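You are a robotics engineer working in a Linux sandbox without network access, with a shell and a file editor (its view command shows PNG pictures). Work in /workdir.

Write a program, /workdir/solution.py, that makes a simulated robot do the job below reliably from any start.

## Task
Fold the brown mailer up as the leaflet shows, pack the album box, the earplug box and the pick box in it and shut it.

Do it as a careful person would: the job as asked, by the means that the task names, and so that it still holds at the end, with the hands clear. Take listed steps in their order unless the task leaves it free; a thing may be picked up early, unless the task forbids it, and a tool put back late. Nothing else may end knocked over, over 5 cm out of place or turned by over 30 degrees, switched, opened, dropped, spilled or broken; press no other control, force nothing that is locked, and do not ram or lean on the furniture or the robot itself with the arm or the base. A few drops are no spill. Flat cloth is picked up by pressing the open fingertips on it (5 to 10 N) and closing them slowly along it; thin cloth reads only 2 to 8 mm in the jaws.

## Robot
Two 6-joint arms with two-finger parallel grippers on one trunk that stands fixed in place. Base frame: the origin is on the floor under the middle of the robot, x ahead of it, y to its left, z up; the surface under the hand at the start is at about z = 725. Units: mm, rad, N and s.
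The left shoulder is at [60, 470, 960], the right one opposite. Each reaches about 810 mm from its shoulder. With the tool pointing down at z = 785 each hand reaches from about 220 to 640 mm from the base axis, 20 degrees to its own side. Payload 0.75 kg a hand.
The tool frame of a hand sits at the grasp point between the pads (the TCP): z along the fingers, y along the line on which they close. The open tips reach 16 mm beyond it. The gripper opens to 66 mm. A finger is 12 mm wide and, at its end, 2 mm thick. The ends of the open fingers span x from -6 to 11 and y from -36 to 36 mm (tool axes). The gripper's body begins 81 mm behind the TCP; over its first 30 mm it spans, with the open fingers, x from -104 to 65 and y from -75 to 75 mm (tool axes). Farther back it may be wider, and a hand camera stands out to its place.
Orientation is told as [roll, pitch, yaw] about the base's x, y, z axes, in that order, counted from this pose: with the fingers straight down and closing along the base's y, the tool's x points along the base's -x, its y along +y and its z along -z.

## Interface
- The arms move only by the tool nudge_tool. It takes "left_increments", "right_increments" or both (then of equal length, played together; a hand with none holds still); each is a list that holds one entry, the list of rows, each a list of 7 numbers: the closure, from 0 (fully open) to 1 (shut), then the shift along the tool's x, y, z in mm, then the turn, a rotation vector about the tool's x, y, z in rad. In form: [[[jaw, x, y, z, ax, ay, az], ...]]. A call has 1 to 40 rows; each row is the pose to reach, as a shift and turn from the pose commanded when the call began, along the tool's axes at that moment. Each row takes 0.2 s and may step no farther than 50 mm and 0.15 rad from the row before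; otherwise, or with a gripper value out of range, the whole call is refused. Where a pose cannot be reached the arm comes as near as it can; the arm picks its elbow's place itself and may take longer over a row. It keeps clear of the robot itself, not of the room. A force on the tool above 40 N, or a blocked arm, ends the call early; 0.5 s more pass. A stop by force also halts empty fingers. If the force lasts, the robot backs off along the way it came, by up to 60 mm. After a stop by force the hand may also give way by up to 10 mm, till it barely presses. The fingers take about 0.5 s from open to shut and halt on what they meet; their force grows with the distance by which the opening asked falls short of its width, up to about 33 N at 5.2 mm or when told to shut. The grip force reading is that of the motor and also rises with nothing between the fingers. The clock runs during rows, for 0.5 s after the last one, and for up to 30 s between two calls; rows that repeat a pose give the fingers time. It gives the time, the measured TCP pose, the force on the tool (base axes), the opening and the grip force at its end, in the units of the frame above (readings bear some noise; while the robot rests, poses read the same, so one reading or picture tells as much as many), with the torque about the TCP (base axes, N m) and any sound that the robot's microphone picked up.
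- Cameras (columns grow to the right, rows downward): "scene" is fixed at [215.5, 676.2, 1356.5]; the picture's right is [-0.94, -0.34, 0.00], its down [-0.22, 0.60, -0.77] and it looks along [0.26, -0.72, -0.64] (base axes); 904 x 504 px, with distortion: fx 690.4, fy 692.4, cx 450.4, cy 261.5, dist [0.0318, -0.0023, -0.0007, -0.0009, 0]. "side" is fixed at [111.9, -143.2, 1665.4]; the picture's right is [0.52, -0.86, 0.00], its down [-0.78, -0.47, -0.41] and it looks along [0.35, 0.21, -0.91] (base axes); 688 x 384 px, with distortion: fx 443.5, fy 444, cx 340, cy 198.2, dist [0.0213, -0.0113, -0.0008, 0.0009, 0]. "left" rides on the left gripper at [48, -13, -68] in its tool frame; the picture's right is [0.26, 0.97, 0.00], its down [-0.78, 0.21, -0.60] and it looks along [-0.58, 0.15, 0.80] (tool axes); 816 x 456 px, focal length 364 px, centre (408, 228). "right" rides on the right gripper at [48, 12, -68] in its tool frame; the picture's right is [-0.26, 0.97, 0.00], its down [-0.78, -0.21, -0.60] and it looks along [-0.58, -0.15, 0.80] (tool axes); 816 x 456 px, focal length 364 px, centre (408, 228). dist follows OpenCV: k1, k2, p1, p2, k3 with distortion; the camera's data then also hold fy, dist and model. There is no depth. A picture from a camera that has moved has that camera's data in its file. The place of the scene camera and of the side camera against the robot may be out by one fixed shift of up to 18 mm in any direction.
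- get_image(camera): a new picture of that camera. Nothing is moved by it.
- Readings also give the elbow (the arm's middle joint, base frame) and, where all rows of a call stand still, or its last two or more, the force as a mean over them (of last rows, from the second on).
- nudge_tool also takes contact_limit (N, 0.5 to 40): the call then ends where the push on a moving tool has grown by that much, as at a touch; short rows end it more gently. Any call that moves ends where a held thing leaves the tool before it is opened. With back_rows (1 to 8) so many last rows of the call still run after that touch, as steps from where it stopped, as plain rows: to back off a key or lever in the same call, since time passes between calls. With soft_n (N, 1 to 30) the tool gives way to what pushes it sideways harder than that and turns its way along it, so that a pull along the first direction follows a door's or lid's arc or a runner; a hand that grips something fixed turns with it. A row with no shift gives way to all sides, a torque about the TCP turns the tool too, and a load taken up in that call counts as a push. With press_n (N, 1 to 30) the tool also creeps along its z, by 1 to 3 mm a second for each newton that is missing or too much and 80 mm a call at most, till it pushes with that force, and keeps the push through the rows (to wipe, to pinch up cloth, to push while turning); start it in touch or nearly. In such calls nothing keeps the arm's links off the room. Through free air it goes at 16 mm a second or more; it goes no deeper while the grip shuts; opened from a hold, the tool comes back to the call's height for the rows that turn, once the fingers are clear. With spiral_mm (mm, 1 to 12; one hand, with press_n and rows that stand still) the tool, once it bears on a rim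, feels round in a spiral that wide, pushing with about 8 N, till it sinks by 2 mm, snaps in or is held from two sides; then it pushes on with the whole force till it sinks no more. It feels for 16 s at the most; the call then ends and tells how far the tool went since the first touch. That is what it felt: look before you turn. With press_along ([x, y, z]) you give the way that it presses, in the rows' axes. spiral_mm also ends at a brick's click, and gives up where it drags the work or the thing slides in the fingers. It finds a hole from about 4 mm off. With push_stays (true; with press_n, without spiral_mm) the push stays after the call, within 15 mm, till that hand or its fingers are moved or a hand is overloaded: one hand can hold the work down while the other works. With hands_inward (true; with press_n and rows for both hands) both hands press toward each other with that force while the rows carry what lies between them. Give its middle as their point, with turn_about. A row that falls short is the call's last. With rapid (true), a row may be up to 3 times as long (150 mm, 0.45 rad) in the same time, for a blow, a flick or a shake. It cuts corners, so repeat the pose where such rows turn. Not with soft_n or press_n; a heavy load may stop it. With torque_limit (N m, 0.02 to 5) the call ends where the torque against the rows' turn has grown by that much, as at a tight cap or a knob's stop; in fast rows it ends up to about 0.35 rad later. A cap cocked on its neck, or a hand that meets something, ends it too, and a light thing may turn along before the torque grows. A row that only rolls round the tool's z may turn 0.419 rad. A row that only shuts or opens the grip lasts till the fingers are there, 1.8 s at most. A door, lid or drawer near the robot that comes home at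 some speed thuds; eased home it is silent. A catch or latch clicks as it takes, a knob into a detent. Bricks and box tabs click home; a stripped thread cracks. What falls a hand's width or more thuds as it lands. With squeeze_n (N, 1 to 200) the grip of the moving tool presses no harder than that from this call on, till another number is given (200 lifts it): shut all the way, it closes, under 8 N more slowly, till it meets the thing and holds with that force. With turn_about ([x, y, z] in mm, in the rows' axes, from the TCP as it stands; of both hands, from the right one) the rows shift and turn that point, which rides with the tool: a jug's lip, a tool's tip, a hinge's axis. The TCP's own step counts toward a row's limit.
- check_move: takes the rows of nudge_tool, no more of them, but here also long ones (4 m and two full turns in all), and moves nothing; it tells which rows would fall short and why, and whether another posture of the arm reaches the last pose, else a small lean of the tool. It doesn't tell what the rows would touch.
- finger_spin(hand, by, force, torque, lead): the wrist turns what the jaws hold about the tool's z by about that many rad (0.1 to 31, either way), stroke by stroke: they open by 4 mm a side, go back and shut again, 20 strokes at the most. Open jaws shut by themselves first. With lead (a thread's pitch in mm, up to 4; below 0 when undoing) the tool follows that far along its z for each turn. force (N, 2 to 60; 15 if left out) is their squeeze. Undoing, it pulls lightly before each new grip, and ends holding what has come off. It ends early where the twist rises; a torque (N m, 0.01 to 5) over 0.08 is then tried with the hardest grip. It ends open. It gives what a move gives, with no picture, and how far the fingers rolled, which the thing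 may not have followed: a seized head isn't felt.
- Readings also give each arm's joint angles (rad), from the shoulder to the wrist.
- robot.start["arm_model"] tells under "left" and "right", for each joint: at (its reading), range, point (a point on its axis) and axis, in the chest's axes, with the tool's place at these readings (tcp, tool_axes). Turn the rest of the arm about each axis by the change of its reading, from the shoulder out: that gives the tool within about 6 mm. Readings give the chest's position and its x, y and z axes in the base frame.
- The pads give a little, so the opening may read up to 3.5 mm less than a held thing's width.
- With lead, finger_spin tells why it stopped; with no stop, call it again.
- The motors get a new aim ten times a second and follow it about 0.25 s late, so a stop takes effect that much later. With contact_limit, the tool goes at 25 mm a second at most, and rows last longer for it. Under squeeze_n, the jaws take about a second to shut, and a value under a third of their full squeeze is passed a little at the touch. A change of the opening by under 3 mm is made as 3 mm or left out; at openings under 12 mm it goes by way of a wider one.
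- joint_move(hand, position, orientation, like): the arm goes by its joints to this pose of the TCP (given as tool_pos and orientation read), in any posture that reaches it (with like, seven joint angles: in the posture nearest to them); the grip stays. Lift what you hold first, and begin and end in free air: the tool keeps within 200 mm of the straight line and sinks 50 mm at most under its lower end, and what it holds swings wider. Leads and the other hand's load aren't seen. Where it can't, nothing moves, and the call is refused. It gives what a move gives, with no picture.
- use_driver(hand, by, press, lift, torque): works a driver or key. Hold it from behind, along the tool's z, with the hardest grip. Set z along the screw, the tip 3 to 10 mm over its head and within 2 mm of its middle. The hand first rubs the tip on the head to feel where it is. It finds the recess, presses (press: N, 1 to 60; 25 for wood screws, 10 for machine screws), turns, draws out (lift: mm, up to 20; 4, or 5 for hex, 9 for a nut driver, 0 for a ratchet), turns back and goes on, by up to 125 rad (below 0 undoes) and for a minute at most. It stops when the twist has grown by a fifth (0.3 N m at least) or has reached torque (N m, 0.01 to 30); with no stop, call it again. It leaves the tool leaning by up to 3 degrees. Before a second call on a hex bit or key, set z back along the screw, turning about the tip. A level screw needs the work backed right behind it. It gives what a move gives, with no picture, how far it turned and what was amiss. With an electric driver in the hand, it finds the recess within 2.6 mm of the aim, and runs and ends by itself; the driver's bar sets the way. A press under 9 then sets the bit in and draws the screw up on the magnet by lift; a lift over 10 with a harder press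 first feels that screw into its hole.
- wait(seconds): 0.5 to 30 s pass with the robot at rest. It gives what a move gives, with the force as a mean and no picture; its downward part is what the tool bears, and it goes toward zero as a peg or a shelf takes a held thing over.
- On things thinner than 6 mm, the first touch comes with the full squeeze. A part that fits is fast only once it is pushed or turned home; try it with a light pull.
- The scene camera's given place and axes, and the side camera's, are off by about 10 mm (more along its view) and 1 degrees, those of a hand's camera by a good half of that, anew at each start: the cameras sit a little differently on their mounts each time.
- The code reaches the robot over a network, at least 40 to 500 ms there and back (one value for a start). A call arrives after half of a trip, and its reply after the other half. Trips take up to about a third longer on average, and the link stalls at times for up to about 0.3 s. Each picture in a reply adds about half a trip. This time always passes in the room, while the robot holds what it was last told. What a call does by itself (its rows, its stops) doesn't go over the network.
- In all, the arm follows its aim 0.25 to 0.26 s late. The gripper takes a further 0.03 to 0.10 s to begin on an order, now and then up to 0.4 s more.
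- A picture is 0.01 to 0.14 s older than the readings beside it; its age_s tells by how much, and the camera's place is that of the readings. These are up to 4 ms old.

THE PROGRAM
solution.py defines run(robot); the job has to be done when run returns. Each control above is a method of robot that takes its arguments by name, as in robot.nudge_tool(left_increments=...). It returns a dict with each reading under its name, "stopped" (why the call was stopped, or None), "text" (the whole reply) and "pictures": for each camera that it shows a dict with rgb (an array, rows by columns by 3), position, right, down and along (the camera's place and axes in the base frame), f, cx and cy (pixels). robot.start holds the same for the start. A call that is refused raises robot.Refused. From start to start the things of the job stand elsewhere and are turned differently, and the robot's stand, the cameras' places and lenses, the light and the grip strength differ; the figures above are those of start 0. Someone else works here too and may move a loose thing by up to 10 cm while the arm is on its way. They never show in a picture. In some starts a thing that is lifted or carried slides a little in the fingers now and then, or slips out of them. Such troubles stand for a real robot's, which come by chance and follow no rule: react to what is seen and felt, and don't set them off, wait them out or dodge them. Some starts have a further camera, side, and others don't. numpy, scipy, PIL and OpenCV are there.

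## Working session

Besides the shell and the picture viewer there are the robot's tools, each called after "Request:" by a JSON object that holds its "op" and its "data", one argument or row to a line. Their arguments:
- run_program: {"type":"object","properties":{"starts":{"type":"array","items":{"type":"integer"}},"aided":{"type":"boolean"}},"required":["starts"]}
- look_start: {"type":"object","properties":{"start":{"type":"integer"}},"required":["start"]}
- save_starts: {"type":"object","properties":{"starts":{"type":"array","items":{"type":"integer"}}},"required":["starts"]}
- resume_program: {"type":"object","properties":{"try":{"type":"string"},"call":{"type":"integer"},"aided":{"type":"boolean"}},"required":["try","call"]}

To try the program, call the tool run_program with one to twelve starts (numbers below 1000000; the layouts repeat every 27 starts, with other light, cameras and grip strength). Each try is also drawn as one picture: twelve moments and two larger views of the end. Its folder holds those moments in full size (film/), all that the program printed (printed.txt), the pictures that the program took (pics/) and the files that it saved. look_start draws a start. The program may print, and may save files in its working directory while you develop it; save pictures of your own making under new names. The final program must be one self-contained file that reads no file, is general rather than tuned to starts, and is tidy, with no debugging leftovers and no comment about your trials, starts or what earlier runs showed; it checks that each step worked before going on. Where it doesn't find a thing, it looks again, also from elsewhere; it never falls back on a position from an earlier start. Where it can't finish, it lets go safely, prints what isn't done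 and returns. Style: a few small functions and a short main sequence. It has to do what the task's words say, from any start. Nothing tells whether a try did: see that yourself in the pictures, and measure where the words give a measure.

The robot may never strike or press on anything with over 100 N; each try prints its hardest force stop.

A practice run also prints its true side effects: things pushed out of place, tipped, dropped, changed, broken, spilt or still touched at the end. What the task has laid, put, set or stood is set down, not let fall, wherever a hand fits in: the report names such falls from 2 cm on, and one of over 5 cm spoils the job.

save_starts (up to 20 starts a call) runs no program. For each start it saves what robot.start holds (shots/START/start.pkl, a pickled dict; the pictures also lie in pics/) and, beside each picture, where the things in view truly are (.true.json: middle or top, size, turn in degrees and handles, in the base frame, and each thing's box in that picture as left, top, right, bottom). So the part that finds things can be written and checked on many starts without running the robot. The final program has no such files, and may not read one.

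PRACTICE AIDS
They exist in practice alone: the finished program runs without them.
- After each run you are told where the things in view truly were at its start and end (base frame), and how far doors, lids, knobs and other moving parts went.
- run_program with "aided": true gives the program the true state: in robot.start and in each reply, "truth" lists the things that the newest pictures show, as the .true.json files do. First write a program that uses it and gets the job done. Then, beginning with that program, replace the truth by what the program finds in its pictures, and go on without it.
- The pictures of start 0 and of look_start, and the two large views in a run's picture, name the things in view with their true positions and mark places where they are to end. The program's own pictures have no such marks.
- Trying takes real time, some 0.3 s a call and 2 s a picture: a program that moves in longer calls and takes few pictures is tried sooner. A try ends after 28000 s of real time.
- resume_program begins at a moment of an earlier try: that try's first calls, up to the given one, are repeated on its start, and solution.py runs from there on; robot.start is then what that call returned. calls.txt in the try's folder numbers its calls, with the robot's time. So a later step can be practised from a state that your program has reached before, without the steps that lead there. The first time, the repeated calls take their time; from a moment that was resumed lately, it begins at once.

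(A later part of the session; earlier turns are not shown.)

View /workdir/runs/003_start0/pics/009_right.png

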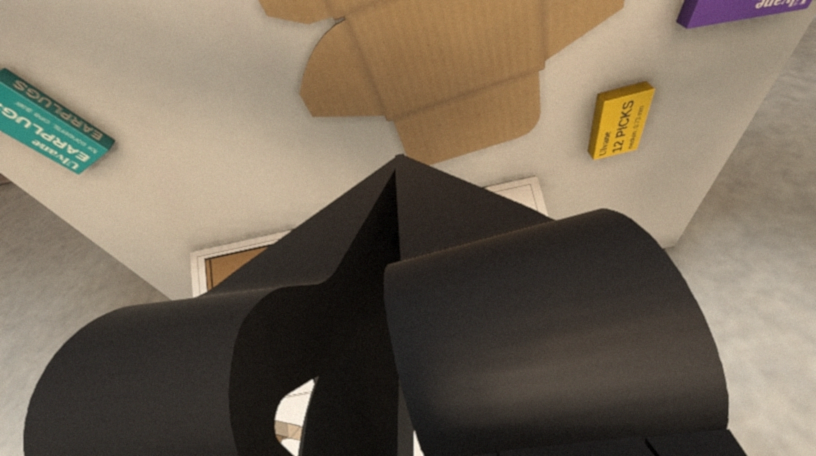

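View /workdir/runs/003_start0/pics/011_right.png

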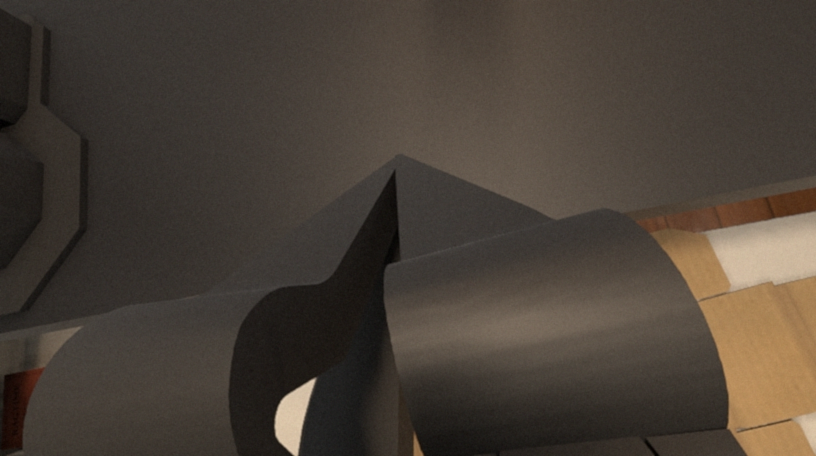

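View /workdir/runs/003_start0/film.png

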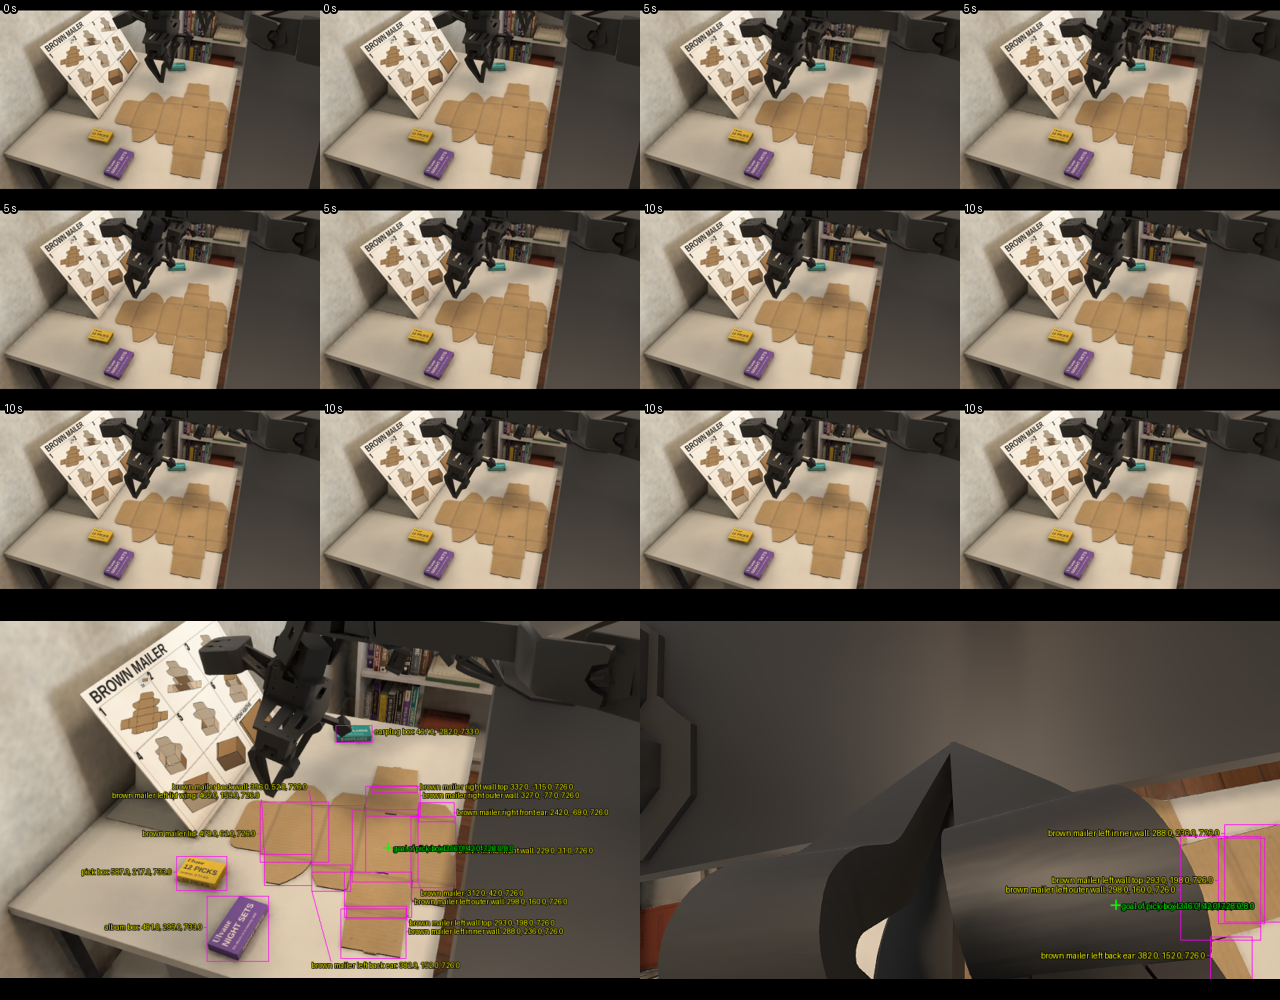

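```bash
cd /workdir; python3 - <<'E'
import pickle,cv2,numpy as np
ims=[]
for s in [6,7,9,11,15,17]:
    d=pickle.load(open(f'/workdir/shots/{s}/start.pkl','rb'))
    im=d['pictures']['scene']['rgb'][:,:,::-1]
    ims.append(im[20:420,504:904])
cv2.imwrite('/workdir/pics/a.png',cv2.resize(np.vstack([np.hstack(ims[:3]),np.hstack(ims[3:])]),None,fx=1.5,fy=1.5,interpolation=cv2.INTER_CUBIC))
E
```

```text
(no output)
```

View /workdir/pics/a.png

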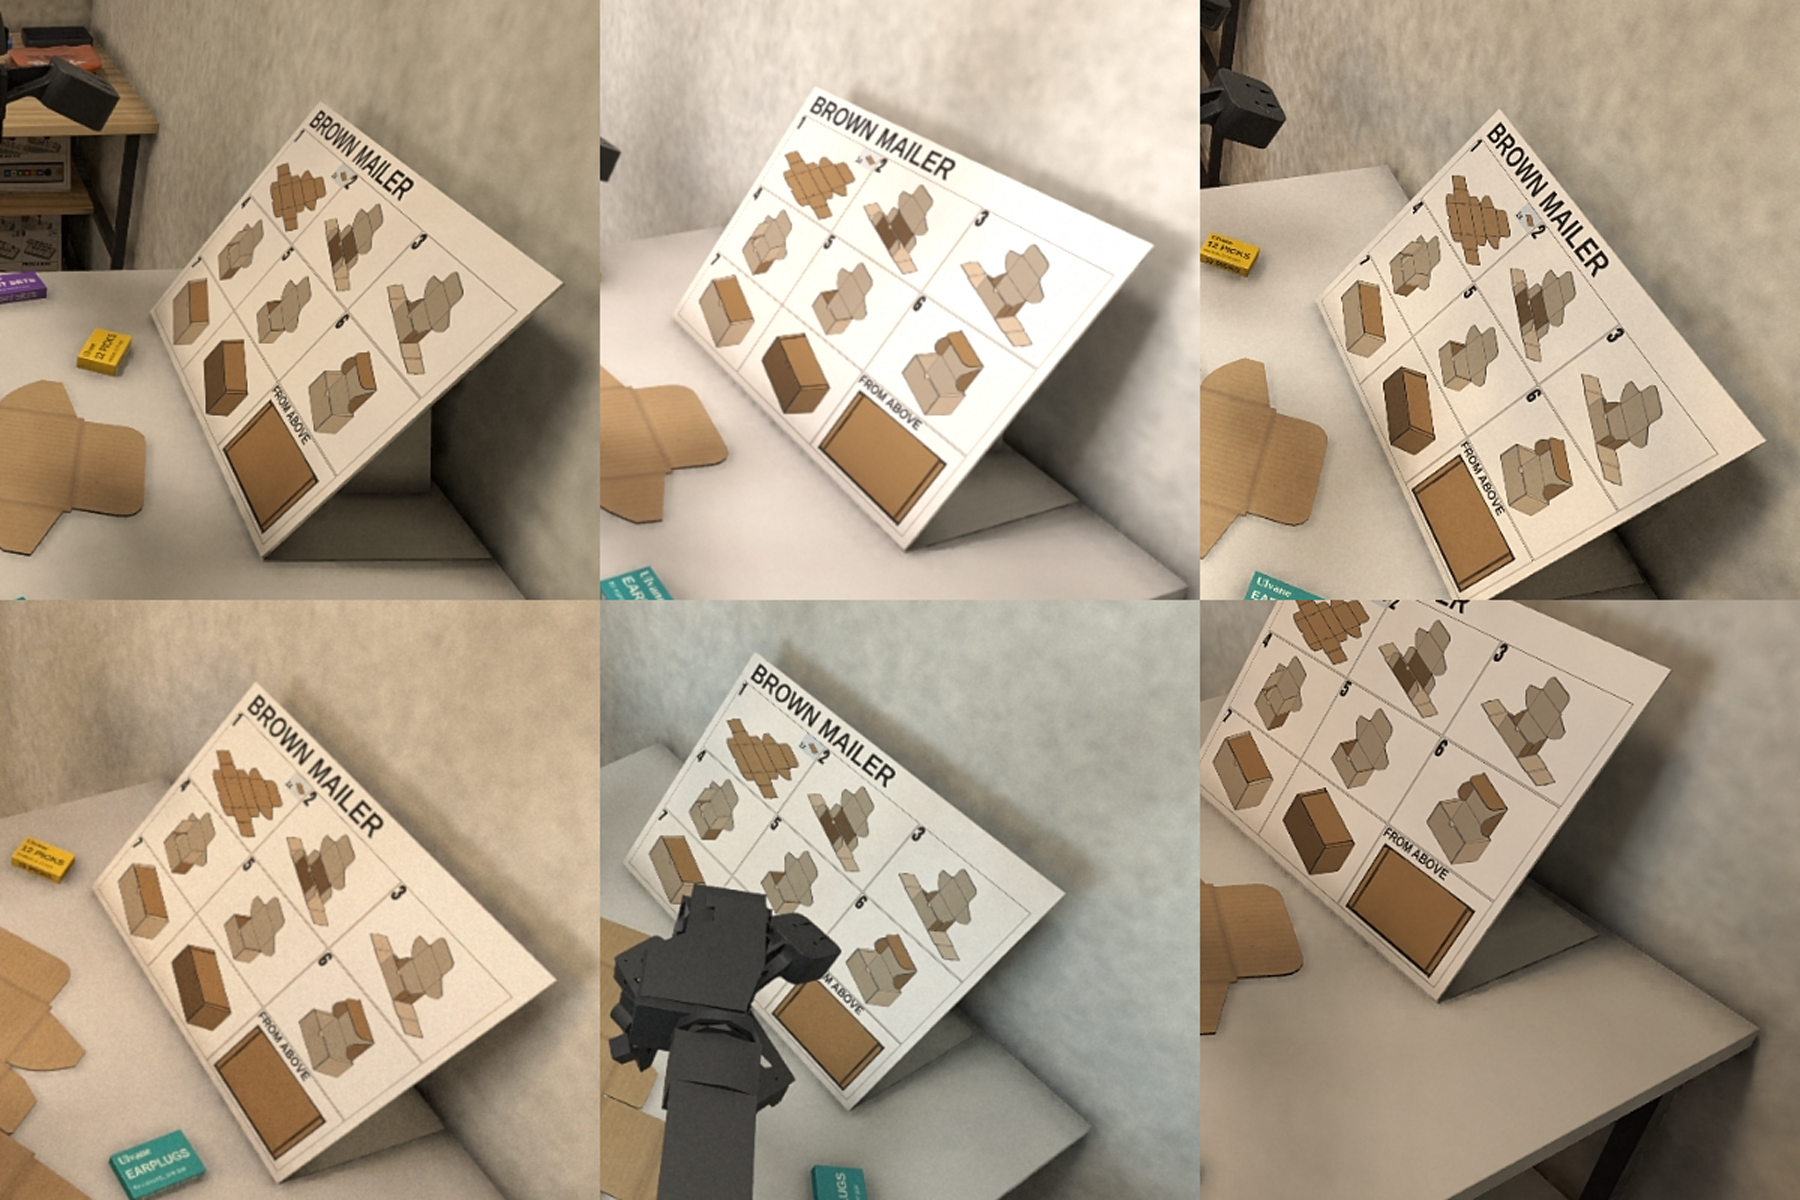

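```bash
cd /workdir; which gcc g++ cc clang; python3 -c "import scipy,cv2,numpy,PIL;print(scipy.__version__,cv2.__version__,numpy.__version__)"; python3 -c "import matplotlib" ; python3 -c "import numba"; df -h . | tail -1
python3 - <<'E'
import pickle,numpy as np
from scipy.spatial.transform import Rotation as Rot
for s in [0,1,2,21]:
  d=pickle.load(open(f'/workdir/shots/{s}/start.pkl','rb'))
  for h in ['left','right']:
    m=d['arm_model'][h]
    # bring to zero configuration
    ax=np.array(m['axis']);pt=np.array(m['point']);q=np.array(m['at'])
    P=pt.copy();A=ax.copy();t=np.array(m['tcp']);T=np.array(m['tool_axes']).T
    for i in range(7):
        if i==2: continue
        R=Rot.from_rotvec(-q[i]*A[i]/np.linalg.norm(A[i])).as_matrix()
        for j in range(i+1,7): P[j]=P[i]+R@(P[j]-P[i]);A[j]=R@A[j]
        t=P[i]+R@(t-P[i]);T=R@T
    print(s,h,np.round(P,1).tolist(),np.round(A,3).tolist(),np.round(t,1),np.round(T.T,3).tolist())
E
```

```text
1.16.1 4.12.0 2.3.5
/dev/vda        252G  1.6G   80G   2% /
0 left [[60.0, 470.0, -48.0], [60.0, 470.0, 0.0], [60.0, 470.0, 0.0], [119.6, 470.0, 300.0], [119.6, 470.0, 499.9], [119.6, 470.0, 599.9], [119.6, 470.0, 704.7]] [[0.0, 0.0, -1.0], [0.0, 1.0, 0.0], [0.0, 0.0, 0.0], [0.0, 1.0, -0.0], [-0.0, 0.0, -1.0], [-0.0, 1.0, -0.0], [-0.0, -0.0, -1.0]] [119.6 470.  799.7] [[1.0, -0.001, 0.001], [0.001, 1.0, -0.0], [-0.001, 0.0, 1.0]]
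0 right [[60.0, -470.0, -48.1], [60.0, -470.0, -0.0], [60.0, -470.0, -0.0], [119.6, -470.0, 300.0], [119.5, -470.1, 500.0], [119.6, -470.0, 600.0], [119.6, -470.0, 704.7]] [[0.0, 0.0, 1.0], [-0.0, 1.0, 0.0], [0.0, 0.0, 0.0], [-0.0, 1.0, 0.0], [-0.0, -0.0, 1.0], [0.0, 1.0, -0.0], [-0.0, -0.0, 1.0]] [ 119.5 -470.   799.7] [[1.0, 0.001, 0.001], [-0.001, 1.0, -0.0], [-0.001, -0.0, 1.0]]
1 left [[60.0, 470.0, -48.0], [60.0, 470.0, -0.0], [60.0, 470.0, -0.0], [119.5, 470.0, 300.0], [119.5, 469.9, 500.0], [119.5, 470.0, 600.0], [119.4, 470.0, 704.8]] [[0.0, 0.0, -1.0], [-0.0, 1.0, 0.0], [0.0, 0.0, 0.0], [-0.0, 1.0, 0.0], [0.0, 0.0, -1.0], [-0.0, 1.0, 0.0], [0.0, -0.0, -1.0]] [119.3 470.  799.8] [[1.0, -0.001, 0.001], [0.001, 1.0, -0.0], [-0.001, 0.0, 1.0]]
1 right [[60.0, -470.0, -48.1], [60.0, -470.0, 0.0], [60.0, -470.0, 0.0], [119.6, -470.0, 300.0], [119.6, -470.0, 500.0], [119.6, -470.0, 600.0], [119.6, -470.0, 704.7]] [[0.0, 0.0, 1.0], [-0.0, 1.0, 0.0], [0.0, 0.0, 0.0], [-0.0, 1.0, -0.0], [0.0, 0.0, 1.0], [0.0, 1.0, 0.0], [0.0, 0.0, 1.0]] [ 119.6 -470.1  799.7] [[1.0, 0.001, 0.001], [-0.001, 1.0, 0.0], [-0.001, 0.0, 1.0]]
2 left [[60.0, 470.0, -48.0], [60.0, 470.0, -0.0], [60.0, 470.0, -0.0], [119.5, 470.0, 300.0], [119.5, 470.0, 500.1], [119.5, 470.0, 600.0], [119.5, 470.0, 704.7]] [[0.0, 0.0, -1.0], [-0.0, 1.0, 0.0], [0.0, 0.0, 0.0], [-0.0, 1.0, -0.0], [0.0, 0.0, -1.0], [-0.0, 1.0, -0.0], [0.0, -0.0, -1.0]] [119.4 470.  799.7] [[1.0, -0.001, 0.001], [0.001, 1.0, -0.0], [-0.001, 0.0, 1.0]]
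2 right [[60.0, -470.0, -48.1], [60.0, -470.0, 0.0], [60.0, -470.0, 0.0], [119.6, -470.0, 300.1], [119.6, -470.0, 500.0], [119.6, -470.0, 600.0], [119.6, -470.0, 704.8]] [[0.0, 0.0, 1.0], [0.0, 1.0, 0.0], [0.0, 0.0, 0.0], [0.0, 1.0, -0.0], [0.0, 0.0, 1.0], [0.0, 1.0, -0.0], [0.0, -0.0, 1.0]] [ 119.5 -469.9  799.7] [[1.0, 0.001, 0.001], [-0.001, 1.0, -0.0], [-0.001, -0.0, 1.0]]
21 left [[60.0, 470.0, -48.0], [60.0, 470.0, 0.0], [60.0, 470.0, 0.0], [119.6, 470.0, 300.0], [119.6, 470.0, 499.9], [119.6, 470.0, 599.9], [119.5, 470.0, 704.7]] [[0.0, 0.0, -1.0], [0.0, 1.0, 0.0], [0.0, 0.0, 0.0], [0.0, 1.0, -0.0], [-0.0, -0.0, -1.0], [0.0, 1.0, 0.0], [0.0, -0.0, -1.0]] [119.4 470.  799.7] [[1.0, -0.001, 0.001], [0.001, 1.0, -0.0], [-0.001, 0.0, 1.0]]
21 right [[60.0, -470.0, -48.1], [60.0, -470.0, 0.0], [60.0, -470.0, 0.0], [119.6, -470.0, 300.0], [119.6, -470.0, 500.0], [119.6, -470.0, 600.0], [119.7, -470.0, 704.7]] [[0.0, 0.0, 1.0], [0.0, 1.0, 0.0], [0.0, 0.0, 0.0], [0.0, 1.0, 0.0], [0.0, 0.0, 1.0], [0.0, 1.0, -0.0], [0.0, 0.0, 1.0]] [ 119.6 -470.   799.8] [[1.0, 0.001, 0.001], [-0.001, 1.0, -0.0], [-0.001, 0.0, 1.0]]which: no gcc in (/usr/local/sbin:/usr/local/bin:/usr/sbin:/usr/bin:/sbin:/bin)
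which: no g++ in (/usr/local/sbin:/usr/local/bin:/usr/sbin:/usr/bin:/sbin:/bin)
which: no cc in (/usr/local/sbin:/usr/local/bin:/usr/sbin:/usr/bin:/sbin:/bin)
which: no clang in (/usr/local/sbin:/usr/local/bin:/usr/sbin:/usr/bin:/sbin:/bin)
Traceback (most recent call last):
  File "<string>", line 1, in <module>
    import matplotlib
ModuleNotFoundError: No module named 'matplotlib'
Traceback (most recent call last):
  File "<string>", line 1, in <module>
    import numba
ModuleNotFoundError: No module named 'numba'
```

```bash
mkdir -p /workdir/src && cd /workdir && cat > src/kin.py <<'E'
import numpy as np
import cv2
from scipy.spatial.transform import Rotation as Rot

SIDE = {"left": 1.0, "right": -1.0}
DOWN = np.diag([-1.0, 1.0, -1.0])
UPPER_ARM, FOREARM, HAND = np.array([59.55, 0.0, 300.0]), 300.0, 199.7
JOINT_RANGE = np.array([[-3.05, 3.05], [-1.81, 1.22], [0.035, 3.1], [-3.05, 3.05], [-1.83, 2.19], [-3.05, 3.05]])


def rx(a):
    c, s = np.cos(a), np.sin(a)
    return np.array([[1, 0, 0], [0, c, -s], [0, s, c]])


def ry(a):
    c, s = np.cos(a), np.sin(a)
    return np.array([[c, 0, s], [0, 1, 0], [-s, 0, c]])


def rz(a):
    c, s = np.cos(a), np.sin(a)
    return np.array([[c, -s, 0], [s, c, 0], [0, 0, 1]])


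def rotvec(R):
    return cv2.Rodrigues(np.ascontiguousarray(R, float))[0].ravel()


def rotmat(w):
    return cv2.Rodrigues(np.asarray(w, float))[0]


def ori2R(o):
    return Rot.from_euler("xyz", o).as_matrix() @ DOWN


def R2ori(R):
    return Rot.from_matrix(R @ DOWN.T).as_euler("xyz")


def shoulder(hand):
    return np.array([60.0, 470.0 * SIDE[hand], 960.0])


def joints_of(reply, hand):
    q, s = reply[hand + "_joint angles"], -SIDE[hand]
    return np.array([s * q[0], q[1], q[3], s * q[4], q[5], s * q[6]])


def chain(hand, q):
    """Joint axes, points on them, and the tool's place and axes."""
    R0 = rz(q[0]); R1 = R0 @ ry(q[1]); R2 = R1 @ ry(q[2]); R3 = R2 @ rz(q[3]); R4 = R3 @ ry(q[4]); R = R4 @ rz(q[5])
    s = shoulder(hand); e = s + R1 @ UPPER_ARM; w = e + FOREARM * R2[:, 2]
    axes = np.array([R0[:, 2], R0[:, 1], R0[:, 1], R2[:, 2], R3[:, 1], R[:, 2]])
    return axes, np.array([s, s, e, w, w, w]), w + HAND * R[:, 2], R


def fk(hand, q):
    return chain(hand, q)[2:]


def ik(hand, p, R):
    w = p - HAND * R[:, 2] - shoulder(hand)
    a = np.linalg.norm(UPPER_ARM); lean = np.arctan2(UPPER_ARM[0], UPPER_ARM[2])
    r, d = np.hypot(w[0], w[1]), np.linalg.norm(w)
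    c = (d * d - a * a - FOREARM ** 2) / (2 * a * FOREARM)
    bend = np.arccos(np.clip(c, -1, 1))
    q0 = np.arctan2(w[1], w[0])
    q1 = np.arctan2(r, w[2]) - np.arctan2(FOREARM * np.sin(bend), a + FOREARM * np.cos(bend)) - lean
    q2 = bend + lean
    W = (rz(q0) @ ry(q1 + q2)).T @ R
    return np.array([q0, q1, q2, np.arctan2(W[1, 2], W[0, 2]), np.arccos(np.clip(W[2, 2], -1, 1)), np.arctan2(W[2, 1], -W[2, 0])])
E
cat > src/devlog.py <<'E'


class Logged:
    """Development only: keeps every call and its reply."""
    def __init__(self, robot):
        self.r = robot; self.start = robot.start; self.Refused = robot.Refused
        self.log = [("start", {}, self.slim(robot.start))]
    def slim(self, r):
        o = {k: v for k, v in r.items() if k != "pictures"}
        o["pictures"] = {c: {a: b for a, b in p.items() if a != "rgb"} for c, p in (r.get("pictures") or {}).items()}
        return o
    def __getattr__(self, name):
        def call(**k):
            try:
                r = getattr(self.r, name)(**k)
            except Exception as e:
                self.log.append((name, k, {"refused": str(e)})); raise
            self.log.append((name, k, self.slim(r)))
            return r
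        return call
    def note(self, tag, **k):
        self.log[-1][2].setdefault("notes", []).append((tag, k))
    def save(self):
        import pickle
        pickle.dump(self.log, open("log.pkl", "wb"))
E
cat > src/exp1.py <<'E'


def run(robot):
    robot = Logged(robot)
    try:
        main(robot)
    finally:
        robot.save()

def main(robot):
    cmd = {}
    def sync(h, p, o):
        r = robot.joint_move(hand=h, position=[float(x) for x in p], orientation=[float(x) for x in o])
        cmd[h] = (np.array(p, float), ori2R(o)); robot.note('cmd', h=h, p=cmd[h][0], R=cmd[h][1])
        print(r['text'][:0], r[h+'_tool_pos'], p)
    def move(h, p, o, jaw=0, step=25, hold=0, **k):
        p0, Ra = cmd[h]; R = ori2R(o); p = np.array(p, float)
        d = Ra.T @ (p - p0); w = rotvec(Ra.T @ R)
        n = int(max(np.linalg.norm(d) / step, np.linalg.norm(w) / 0.12)) + 1
        rows = [[float(x) for x in [jaw, *(d * (i + 1) / n), *(w * (i + 1) / n)]] for i in range(n)]
        rows += [rows[-1]] * hold
        r = robot.nudge_tool(**{h + '_increments': [rows]}, **k)
        cmd[h] = (p, R); robot.note('cmd', h=h, p=p, R=R)
        if 'reach' in r['text'] or r['stopped']: print('SHORT', h, p, o, r['stopped'], [l for l in r['text'].split('\n') if 'reach' in l])
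        return r
    rng = np.random.default_rng(0)
    park = {'left': [330, 330, 950], 'right': [330, -330, 950]}
    for h in park: sync(h, park[h], [0, 0, 0])
    for h in park:
        s = SIDE[h]
        poses = [([280, 60*s, 900], [0,0,0]), ([280, 0, 850], [0,0,0]), ([290, 150*s, 860], [0,0,0]), ([330, 130*s, 860], [0,0,-1.57*s]),
                 ([330, 130*s, 860], [-0.0,-0.4,-1.57*s]), ([350, 60*s, 820], [0,0.3,-0.8*s]), ([400, 100*s, 860], [0,0.2,-1.57*s]), ([300, 50*s, 860], [-0.4*s,0,0]),
                 ([330, 30*s, 850], [0.2*s,0,0]), ([350, -20*s, 870], [-0.3*s,0,0.6*s])]
        for p, o in poses:
            move(h, p, o, hold=1); robot.get_image(camera=h)
        move(h, [330, 100*s, 860], [0,0,0])
        # small steps
        p = np.array([330, 100*s, 860.])
        for ax in range(3):
            for d in [2]*7 + [-2]*14 + [2]*7:
                p[ax] += d
                move(h, p.copy(), [0,0,0])
        for i in range(25):
            move(h, np.array([340, 110*s, 850.]) + rng.uniform(-1,1,3)*[50,60,50], rng.uniform(-1,1,3)*[0.25,0.25,1.0])
        robot.wait(seconds=5)
        move(h, park[h], [0,0,0])
E
cat src/kin.py src/devlog.py src/exp1.py > solution.py; python3 - <<'E'
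import sys; sys.path.insert(0,'/workdir/src')
from kin import *
import pickle
d=pickle.load(open('/workdir/shots/21/start.pkl','rb'))
for h in SIDE:
    q=joints_of(d,h); p,R=fk(h,q); print(p,d[h+'_tool_pos'],R2ori(R),d[h+'_orientation'],ik(h,np.array(d[h+'_tool_pos']),ori2R(d[h+'_orientation']))-q)
E
```

```text
[ 345.52625121  235.30333691 1043.81211278] [345.4, 235.3, 1044.0] [ 0.01352851  0.01659129 -0.00388777] [0.014, 0.016, -0.004] [-6.17539816e-04 -4.52175969e-04 -6.50120156e-05  7.28477370e-04
  3.57269531e-04 -5.29618050e-04]
[341.31946406 -87.89736076 985.1887516 ] [340.5, -87.8, 984.9] [-0.01757314  0.01056591  0.00503907] [-0.017, 0.012, 0.005] [ 0.00087758 -0.00116729  0.00283655  0.00151419 -0.00127393  0.00080833]
```

Request:
{"op": "run_program", "data": {
  "starts": [21],
  "aided": true
}}

```text
start 21: the program ran to its end; ended at 344 s after 266 calls; force stops 0; side effects: none; picture: runs/004_start21/film.png
truly, at the start (base frame, mm): brown mailer middle [347.0, 9.0, 726.0], turned -91.0 degrees; album box middle [275.0, 307.0, 733.0], turned 87.0 degrees; brown mailer inside top [351.0, 9.0, 728.0], turned -91.0 degrees; earplug box middle [574.0, -264.0, 733.0], turned 62.0 degrees; pick box middle [545.0, 206.0, 733.0], turned 86.0 degrees; brown mailer right outer wall middle [345.0, -110.0, 726.0], turned to -0.0 degrees (shut 90.0, open 0.0); brown mailer right wall top middle [344.0, -149.0, 726.0], turned to -0.0 degrees (shut 90.0, open 0.0); brown mailer right front ear middle [262.0, -90.0, 726.0], turned to -0.0 degrees (shut 90.0, open 0.0); brown mailer right back ear middle [428.0, -94.0, 726.0], turned to 0.0 degrees (shut 90.0, open 0.0); brown mailer right inner wall middle [343.0, -187.0, 726.0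], turned to -0.0 degrees (shut 90.0, open 0.0); brown mailer front wall middle [263.0, 11.0, 726.0], turned to 0.0 degrees (shut 90.0, open 0.0); brown mailer back wall middle [432.0, 7.0, 726.0], turned to -0.0 degrees (shut 90.0, open 0.0); brown mailer right lid wing middle [511.0, -93.0, 726.0], turned to 0.0 degrees (shut 90.0, open 0.0); brown mailer left inner wall middle [352.0, 205.0, 726.0], turned to -0.0 degrees (shut 90.0, open 0.0); brown mailer lid middle [515.0, 5.0, 726.0], turned to -0.0 degrees (shut 90.0, open 0.0); brown mailer left wall top middle [351.0, 167.0, 726.0], turned to -0.0 degrees (shut 90.0, open 0.0)
truly, at the end (base frame, mm): brown mailer middle [347.0, 9.0, 726.0], turned -91.0 degrees; album box middle [275.0, 307.0, 733.0], turned 87.0 degrees; brown mailer inside top [351.0, 9.0, 728.0], turned -91.0 degrees; earplug box middle [574.0, -264.0, 733.0], turned 62.0 degrees; pick box middle [545.0, 206.0, 733.0], turned 86.0 degrees; brown mailer left inner wall middle [352.0, 205.0, 726.0], turned to -0.0 degrees (shut 90.0, open 0.0); brown mailer right inner wall middle [343.0, -187.0, 726.0], turned to -0.0 degrees (shut 90.0, open 0.0); brown mailer left wall top middle [351.0, 167.0, 726.0], turned to -0.0 degrees (shut 90.0, open 0.0); brown mailer right wall top middle [344.0, -149.0, 726.0], turned to -0.0 degrees (shut 90.0, open 0.0); brown mailer left outer wall middle [350.0, 128.0, 726.0], turned to -0.0 degrees (shut 90.0, open 0.0); brown mailer right outer wall middle [345.0, -110.0, 726.0], turned to -0.0 degrees (shut 90.0, open 0.0); brown mailer left front ear middle [267.0, 112.0, 726.0], turned to -0.0 degrees (shut 90.0, open 0.0); brown mailer left back ear middle [433.0, 109.0, 726.0], turned to 0.0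 degrees (shut 90.0, open 0.0); brown mailer right front ear middle [262.0, -90.0, 726.0], turned to -0.0 degrees (shut 90.0, open 0.0); brown mailer right back ear middle [428.0, -94.0, 726.0], turned to 0.0 degrees (shut 90.0, open 0.0); brown mailer left lid wing middle [516.0, 103.0, 726.0], turned to 0.0 degrees (shut 90.0, open 0.0)
truly, parts that move: brown mailer right outer wall turns from 90 (shut) to 0 (open) degrees: -0 at the start, -0 to -0 on the way, -0 at the end; brown mailer right wall top turns from 90 (shut) to 0 (open) degrees: -0 at the start, -0 to -0 on the way, -0 at the end; brown mailer right front ear turns from 90 (shut) to 0 (open) degrees: -0 at the start, -0 to -0 on the way, -0 at the end; brown mailer right back ear turns from 90 (shut) to 0 (open) degrees: 0 at the start, 0 to 0 on the way, 0 at the end; brown mailer right inner wall turns from 90 (shut) to 0 (open) degrees: -0 at the start, -0 to -0 on the way, -0 at the end; brown mailer front wall turns from 90 (shut) to 0 (open) degrees: 0 at the start, 0 to 0 on the way, 0 at the end; brown mailer back wall turns from 90 (shut) to 0 (open) degrees: -0 at the start, -0 to -0 on the way, -0 at the end; brown mailer right lid wing turns from 90 (shut) to 0 (open) degrees: 0 at the start, 0 to 0 on the way, 0 at the end
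 [328.6, 328.9, 944.1] [330, 330, 950]
 [329.3, -329.8, 944.1] [330, -330, 950]
```

```bash
cd /workdir; ls runs/*
```

```text
runs/003_start0:
calls.txt
film
film.png
pics
printed.txt
solution.py

runs/004_start21:
calls.txt
film
film.png
log.pkl
pics
printed.txt
solution.py
```

```bash
cd /workdir; cat > an1.py <<'E'
import sys; sys.path.insert(0,'/workdir/src')
from kin import *
import pickle
np.set_printoptions(precision=1,suppress=True,linewidth=200)
L=pickle.load(open('runs/004_start21/log.pkl','rb'))
last={}
for i,(n,k,r) in enumerate(L):
    for tag,c in k.get('notes',[]):
        h=c['h']
        if h!='left': continue
        qc=ik(h,c['p'],c['R']); q=ik(h,np.array(r[h+'_tool_pos']),ori2R(r[h+'_orientation']))
        dq=qc-last.get(h,qc); last[h]=qc
        if 25<i<52 or i>107: print(i,r['time'],c['p'],np.array(r[h+'_tool_pos'])-c['p'],'dq',np.round(dq*1000).astype(int),'err',np.round((q-qc)*1000).astype(int),r[h+'_contact_force'])
E
python3 an1.py; ls runs/004_start21/pics | grep png
```

```text
000_left.png
000_right.png
000_scene.png
000_side.png
005_left.png
007_left.png
009_left.png
012_left.png
015_left.png
017_left.png
020_left.png
022_left.png
025_left.png
027_left.png
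163_right.png
165_right.png
168_right.png
170_right.png
172_right.png
174_right.png
177_right.png
179_right.png
181_right.png
183_right.png
```

```bash
cd /workdir; cat > mont.py <<'E'
import sys,glob,cv2,numpy as np
# usage: mont.py out cols width files...
out,cols,w=sys.argv[1],int(sys.argv[2]),int(sys.argv[3]); ims=[]
for f in sys.argv[4:]:
    im=cv2.imread(f); h=int(w*0.559)
    im=cv2.resize(im,(w,h),interpolation=cv2.INTER_AREA); cv2.putText(im,f.split('/')[-1][:-4],(3,16),0,0.55,(0,0,255),2); ims.append(im)
while len(ims)%cols: ims.append(ims[0]*0)
cv2.imwrite(out,np.vstack([np.hstack(ims[i:i+cols]) for i in range(0,len(ims),cols)]))
E
python3 mont.py pics/a.png 4 440 $(ls runs/004_start21/pics/*.png | grep -v 000_)
```

```text
(no output)
```

View /workdir/pics/a.png

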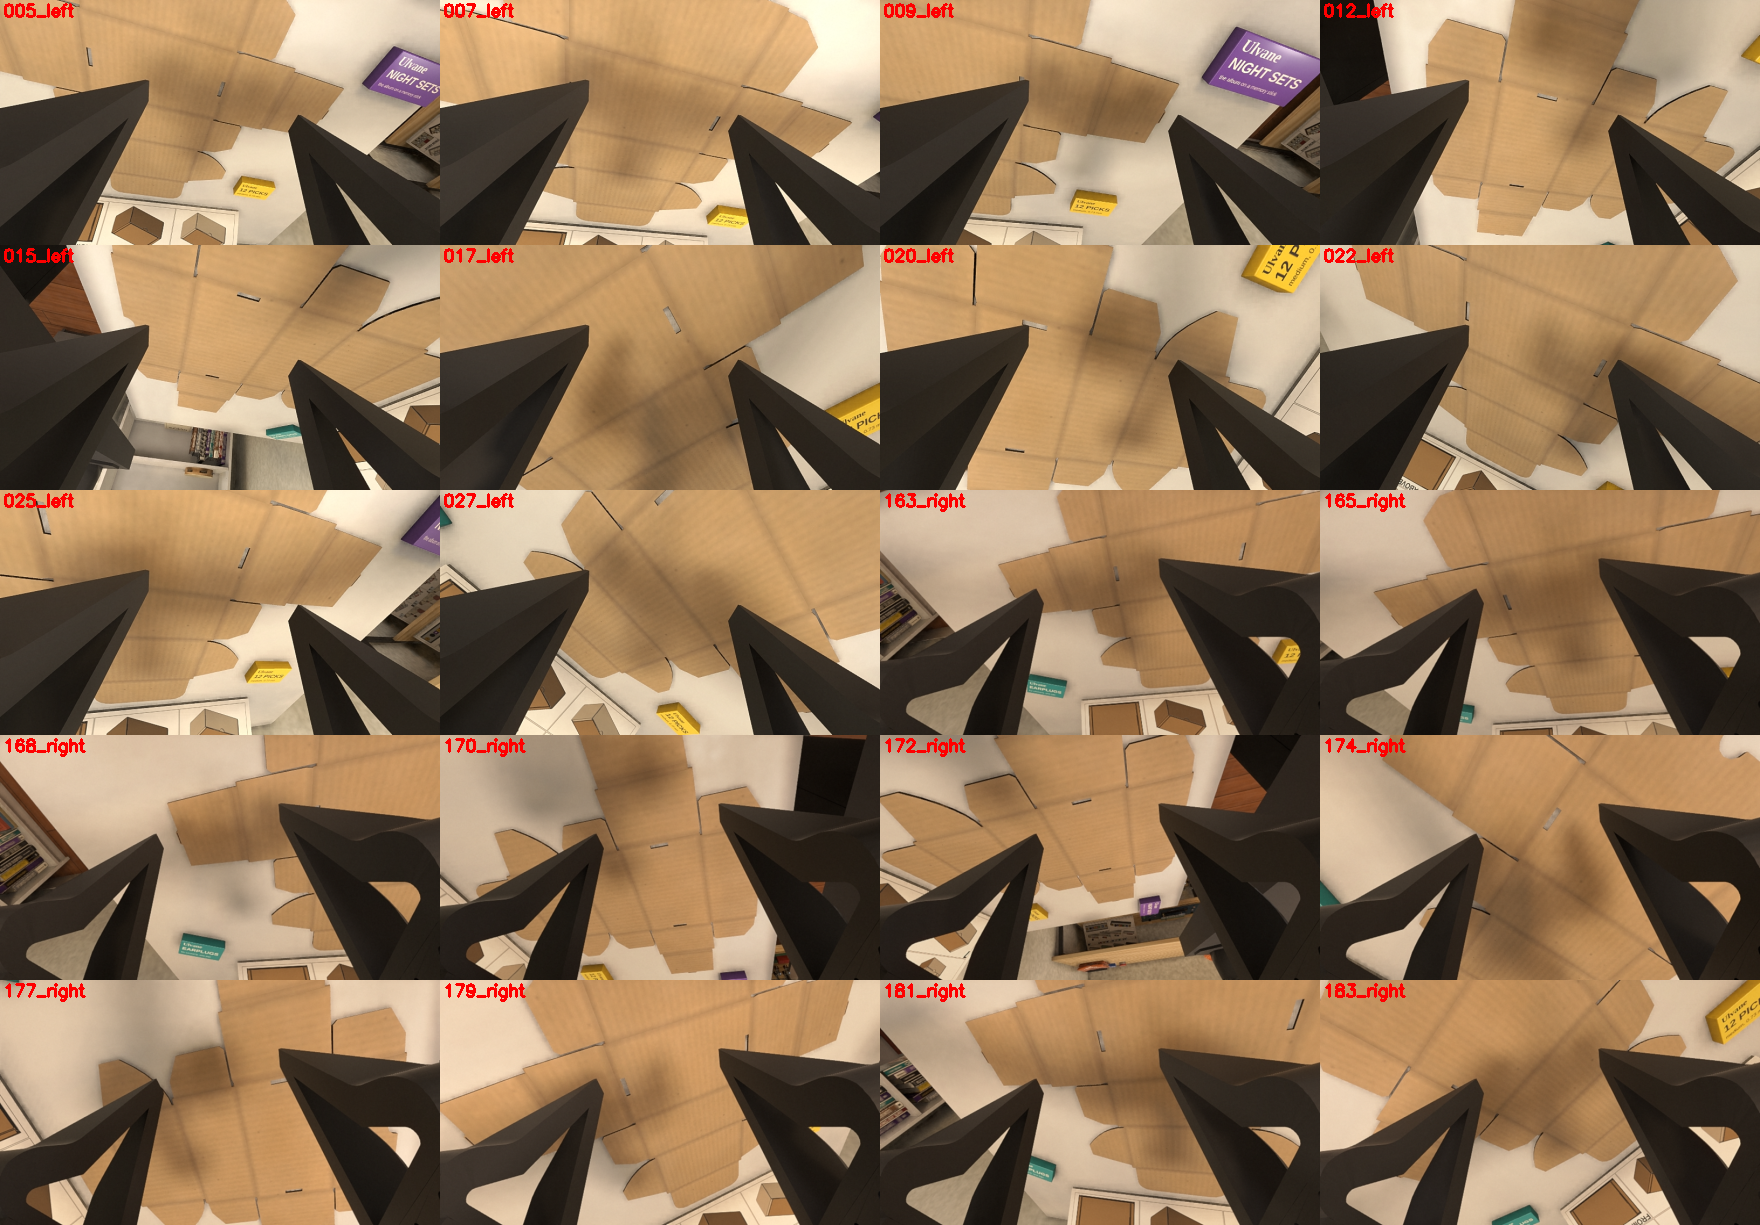

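```bash
cd /workdir; sed -i "s/k.get('notes'/r.get('notes'/" an1.py; python3 an1.py; sed -n 1,12p runs/004_start21/calls.txt; grep -c . runs/004_start21/calls.txt;  cut -d' ' -f4 runs/004_start21/calls.txt | sort | uniq -c
```

```text
26 37.1 [336. 100. 860.] [ -7.5   4.8 -13.9] dq [ 3  4 -6  0  3  3] err [-4 19 20 -6 -3 -6] [-3.3, 3.6, -1.8]
27 38.0 [338. 100. 860.] [ -7.1   4.6 -12.4] dq [ 3  4 -6  0  3  3] err [-4 17 18 -6  0 -4] [-2.8, 3.3, -1.6]
28 38.9 [340. 100. 860.] [ -6.6   3.5 -10.3] dq [ 3  4 -6  0  3  3] err [-4 12 17 -6 -2 -5] [-3.4, 4.5, -0.3]
29 39.8 [342. 100. 860.] [-6.6  3.7 -9. ] dq [ 3  4 -6  0  3  3] err [-4  8 20 -6 -3 -5] [-4.3, 5.7, 0.2]
30 40.7 [344. 100. 860.] [-6.4  3.8 -8.1] dq [ 3  4 -6  0  3  3] err [-4  6 21 -4 -3 -6] [-5.5, 5.3, 0.7]
31 41.6 [342. 100. 860.] [-4.3  3.8 -8.1] dq [-3 -4  6  0 -3 -3] err [ 0 10 13 -6  1  0] [-3.6, 3.8, 1.0]
32 42.5 [340. 100. 860.] [-2.1  3.5 -8.1] dq [-3 -4  6  0 -3 -3] err [ 3 15  5 -5  4  3] [-0.2, 1.2, 0.2]
33 43.4 [338. 100. 860.] [ 0.   3.3 -8.2] dq [-3 -4  6  0 -3 -3] err [ 6 17  1 -5  3  6] [1.6, -2.0, 1.2]
34 44.3 [336. 100. 860.] [ 0.5  3.2 -9.4] dq [-3 -4  6  0 -3 -3] err [ 7 22 -3 -5  4  8] [3.3, -3.2, 0.1]
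35 45.2 [334. 100. 860.] [  0.1   3.5 -11. ] dq [-3 -4  6  0 -3 -3] err [ 6 25 -2 -4  3  7] [4.6, -4.3, -0.1]
36 46.1 [332. 100. 860.] [  0.1   3.5 -12.2] dq [-3 -4  6  0 -3 -3] err [ 7 28 -3 -5  4  7] [4.4, -4.8, -0.1]
37 47.0 [330. 100. 860.] [ -0.6   4.  -13.9] dq [-4 -4  6  0 -3 -4] err [ 6 31 -2 -4  4  6] [4.2, -5.5, -1.4]
38 48.0 [328. 100. 860.] [ -0.3   4.5 -14.5] dq [-4 -3  6  0 -3 -4] err [ 7 33 -1 -5  4  6] [5.6, -5.5, -1.9]
39 48.9 [326. 100. 860.] [ -0.8   3.8 -14.9] dq [-4 -3  6  0 -2 -4] err [ 5 34 -2 -4  2  3] [5.4, -5.3, -2.1]
40 49.8 [324. 100. 860.] [ -0.1   3.5 -14.1] dq [-4 -3  6  0 -2 -4] err [ 6 33 -4 -5  3  5] [4.1, -6.3, -1.2]
41 50.7 [322. 100. 860.] [ -0.3   4.3 -13.9] dq [-4 -3  6  0 -2 -4] err [ 7 32 -2 -4  4  7] [4.2, -6.4, -1.7]
42 51.6 [320. 100. 860.] [ -0.6   3.8 -14.3] dq [-4 -3  6  0 -2 -4] err [ 5 33 -3 -4  4  6] [4.4, -6.2, -2.2]
43 52.5 [318. 100. 860.] [ -0.3   3.8 -13.7] dq [-4 -3  6  0 -2 -4] err [ 6 32 -2 -3  3  5] [4.7, -5.6, -2.3]
44 53.4 [316. 100. 860.] [ -0.7   3.8 -13.7] dq [-4 -3  6  0 -2 -4] err [ 6 32 -2 -5  4  6] [4.8, -6.4, -1.1]
45 54.3 [318. 100. 860.] [ -3.    3.7 -13.6] dq [ 4  3 -6  0  2  4] err [ 1 28  4 -5  2  2] [2.4, -4.2, -2.1]
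46 55.2 [320. 100. 860.] [ -5.    3.8 -13.5] dq [ 4  3 -6  0  2  4] err [-2 24 10 -5 -1 -1] [-0.2, -1.5, -1.7]
47 56.1 [322. 100. 860.] [ -6.3   4.2 -13.4] dq [ 4  3 -6  0  2  4] err [-4 21 16 -5 -3 -5] [-2.1, 1.2, -1.3]
48 57.0 [324. 100. 860.] [ -6.7   5.3 -13.2] dq [ 4  3 -6  0  2  4] err [-4 18 20 -4 -3 -4] [-3.1, 2.2, -1.3]
49 57.9 [326. 100. 860.] [ -6.4   5.4 -11.8] dq [ 4  3 -6  0  2  4] err [-3 14 21 -4 -3 -5] [-3.5, 4.2, -1.1]
50 58.8 [328. 100. 860.] [ -6.6   5.2 -10.3] dq [ 4  3 -6  0  2  4] err [-3 11 21 -4 -1 -5] [-3.8, 4.4, -0.7]
51 59.7 [330. 100. 860.] [-5.9  4.2 -8. ] dq [ 4  3 -6  0  3  4] err [-3  7 19 -5 -1 -3] [-4.5, 5.1, -0.4]
108 112.7 [353.7  82.4 804.1] [-2.2  1.6 -3.7] dq [  67   52  163 -206 -467 -625] err [-3  5  3  6  2  3] [0.1, -0.6, 2.5]
109 116.8 [350.7 137.5 854.4] [ -1.3   3.8 -14.7] dq [ -80   -2 -203  443  614 1529] err [  4  33   1  -2  -2 -12] [3.9, -6.1, -1.2]
110 119.5 [375.7  54.  873. ] [-5.7  4.9 -9.3] dq [ 123  129 -303 -493    7 -810] err [-3  8 18  4  7 11] [-5.8, 6.8, 0.4]
111 121.2 [320.  100.7 802.8] [ -1.6   5.3 -12.8] dq [ -62 -162  561   31 -520 -190] err [ 4 29 -2  3  5  2] [4.2, -4.7, -2.3]
112 122.9 [351.5  96.  899.7] [-1.7  5.3 -8.6] dq [ -17  168 -661  225  882 -163] err [ 7  5 24 -7 -8  6] [-5.5, 6.8, -0.4]
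113 124.9 [358.8  96.7 813.5] [-1.2  3.8 -7.6] dq [ -24   -7  303   97 -482  601] err [ 4 16  1 -4  5 -7] [2.1, -2.9, 0.4]
114 126.6 [338.6 156.7 893.4] [ -1.2   1.9 -12.7] dq [ 126 -341  285 -186  -12  186] err [-1 29  1  6 -3 -3] [4.9, -4.9, -0.7]
115 128.5 [349.4  90.5 839.2] [-4.   6.7 -9.3] dq [-192  345 -372  287  174 -916] err [ 3  5 26 -5 -8  9] [-3.8, 6.6, 0.9]
116 131.4 [298.4 149.9 878.7] [ -1.6   1.1 -12. ] dq [ 131 -268  321 -331  -10 1383] err [-2 27  3  1 -9 -6] [2.8, -6.2, -1.4]
117 132.9 [323.6  68.  845. ] [-4.5  7.6 -8.7] dq [-193  117  -76  341 -332 -343] err [ 2  6 20 -8  4  4] [-2.7, 6.1, 0.4]
118 135.9 [330.5  73.8 809.1] [-6.2  5.6 -7.8] dq [   44   129  -106   -84    98 -1138] err [-5  4 23  1 -5  4] [-3.0, 5.8, 1.8]
119 137.6 [310.  163.1 836.5] [ -2.7   2.1 -10. ] dq [ 145 -383  575 -179 -418 -264] err [-3 27 -4  5  7  3] [3.7, -5.1, -2.7]
120 138.7 [334.  164.6 850. ] [-6.1  4.9 -7.3] dq [  56   80 -204   -8  279  -79] err [ -3   2  26  -1 -11   8] [-4.3, 4.3, 1.2]
121 140.2 [384.9 105.2 875.8] [-4.2  7.7 -9.6] dq [ -22  217 -467   48  301  366] err [ 5  1 33 -3 -9 -8] [-4.1, 5.9, -0.2]
122 141.5 [331.5 138.1 871.1] [ -1.5   2.2 -13. ] dq [-147  -59  149  238  109 -139] err [ 3 28  3 -6 -7  8] [4.1, -6.7, -1.7]
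123 143.4 [382.7 166.2 801.5] [-5.2  5.8 -6.8] dq [ 334  157  -15 -478 -142  124] err [ 1  6 19  5 -1 -3] [-4.4, 3.8, 2.2]
124 146.7 [304.9 166.7 889. ] [ -0.6   2.3 -10.1] dq [-318 -380  289  423  -46  907] err [  4  25   1  -4  -2 -11] [3.1, -5.1, -1.6]
125 149.8 [370.2 160.8 826.6] [-6.4  4.5 -7.4] dq [  172   220  -130  -135  -133 -1165] err [-4  8 17  3  2  7] [-4.0, 4.3, 0.8]
126 153.7 [294.1 137.8 861.4] [ -3.3   7.8 -14.4] dq [ -53  -83   31 -273  177 1893] err [ 6 24 20  1 -8 -7] [-1.6, 1.3, -2.3]
127 155.2 [365.8 111.5 892.9] [-5.8  3.6 -9. ] dq [  69  192 -443   38  295 -108] err [ -5   3  29   3 -10   3] [-6.0, 5.4, -1.0]
128 156.9 [324.4 101.6 896.6] [ -1.    2.8 -13.2] dq [-205 -243  374  297 -414 -622] err [ 4 28  1 -8  2 11] [4.6, -6.4, -1.7]
129 158.8 [378.8  77.1 812.5] [-5.6  5.8 -8.7] dq [ 133  306 -219 -209  -54 -390] err [-3  7 18  7  2  5] [-4.7, 5.3, 1.1]
130 159.9 [371.  117.3 828.8] [ -2.3   2.4 -15.5] dq [ 70 -71  75 -64 106 -50] err [-1 34 -2  3 -4  7] [5.4, -5.9, -1.9]
131 162.5 [385.9  94.3 855.3] [-2.8  5.3 -8.4] dq [ -83  146 -364  198  347  797] err [ 4  8 17 -4 -1 -8] [-5.9, 7.2, 0.0]
132 165.6 [330.7 159.2 804.3] [ -2.1   4.4 -12.2] dq [  -13  -195   553    34  -377 -1415] err [ 4 29  0 -2 -1  5] [4.7, -5.1, -3.4]
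134 173.8 [330. 330. 950.] [ 0.3 -0.3 -6.4] dq [ 399 -654  387  -54  107 1091] err [ -2  21   0   2  -4 -12] [4.5, -3.2, -0.2]
1 1.5 s joint_move
2 3.3 s joint_move
3 6.6 s nudge_tool
4 6.8 s get_image
5 8.6 s nudge_tool
6 8.8 s get_image
7 11.4 s nudge_tool
8 11.7 s get_image
9 15.5 s nudge_tool
10 15.7 s get_image
11 17.5 s nudge_tool
12 17.7 s get_image
266
     20 get_image
      2 joint_move
    242 nudge_tool
      2 wait
```

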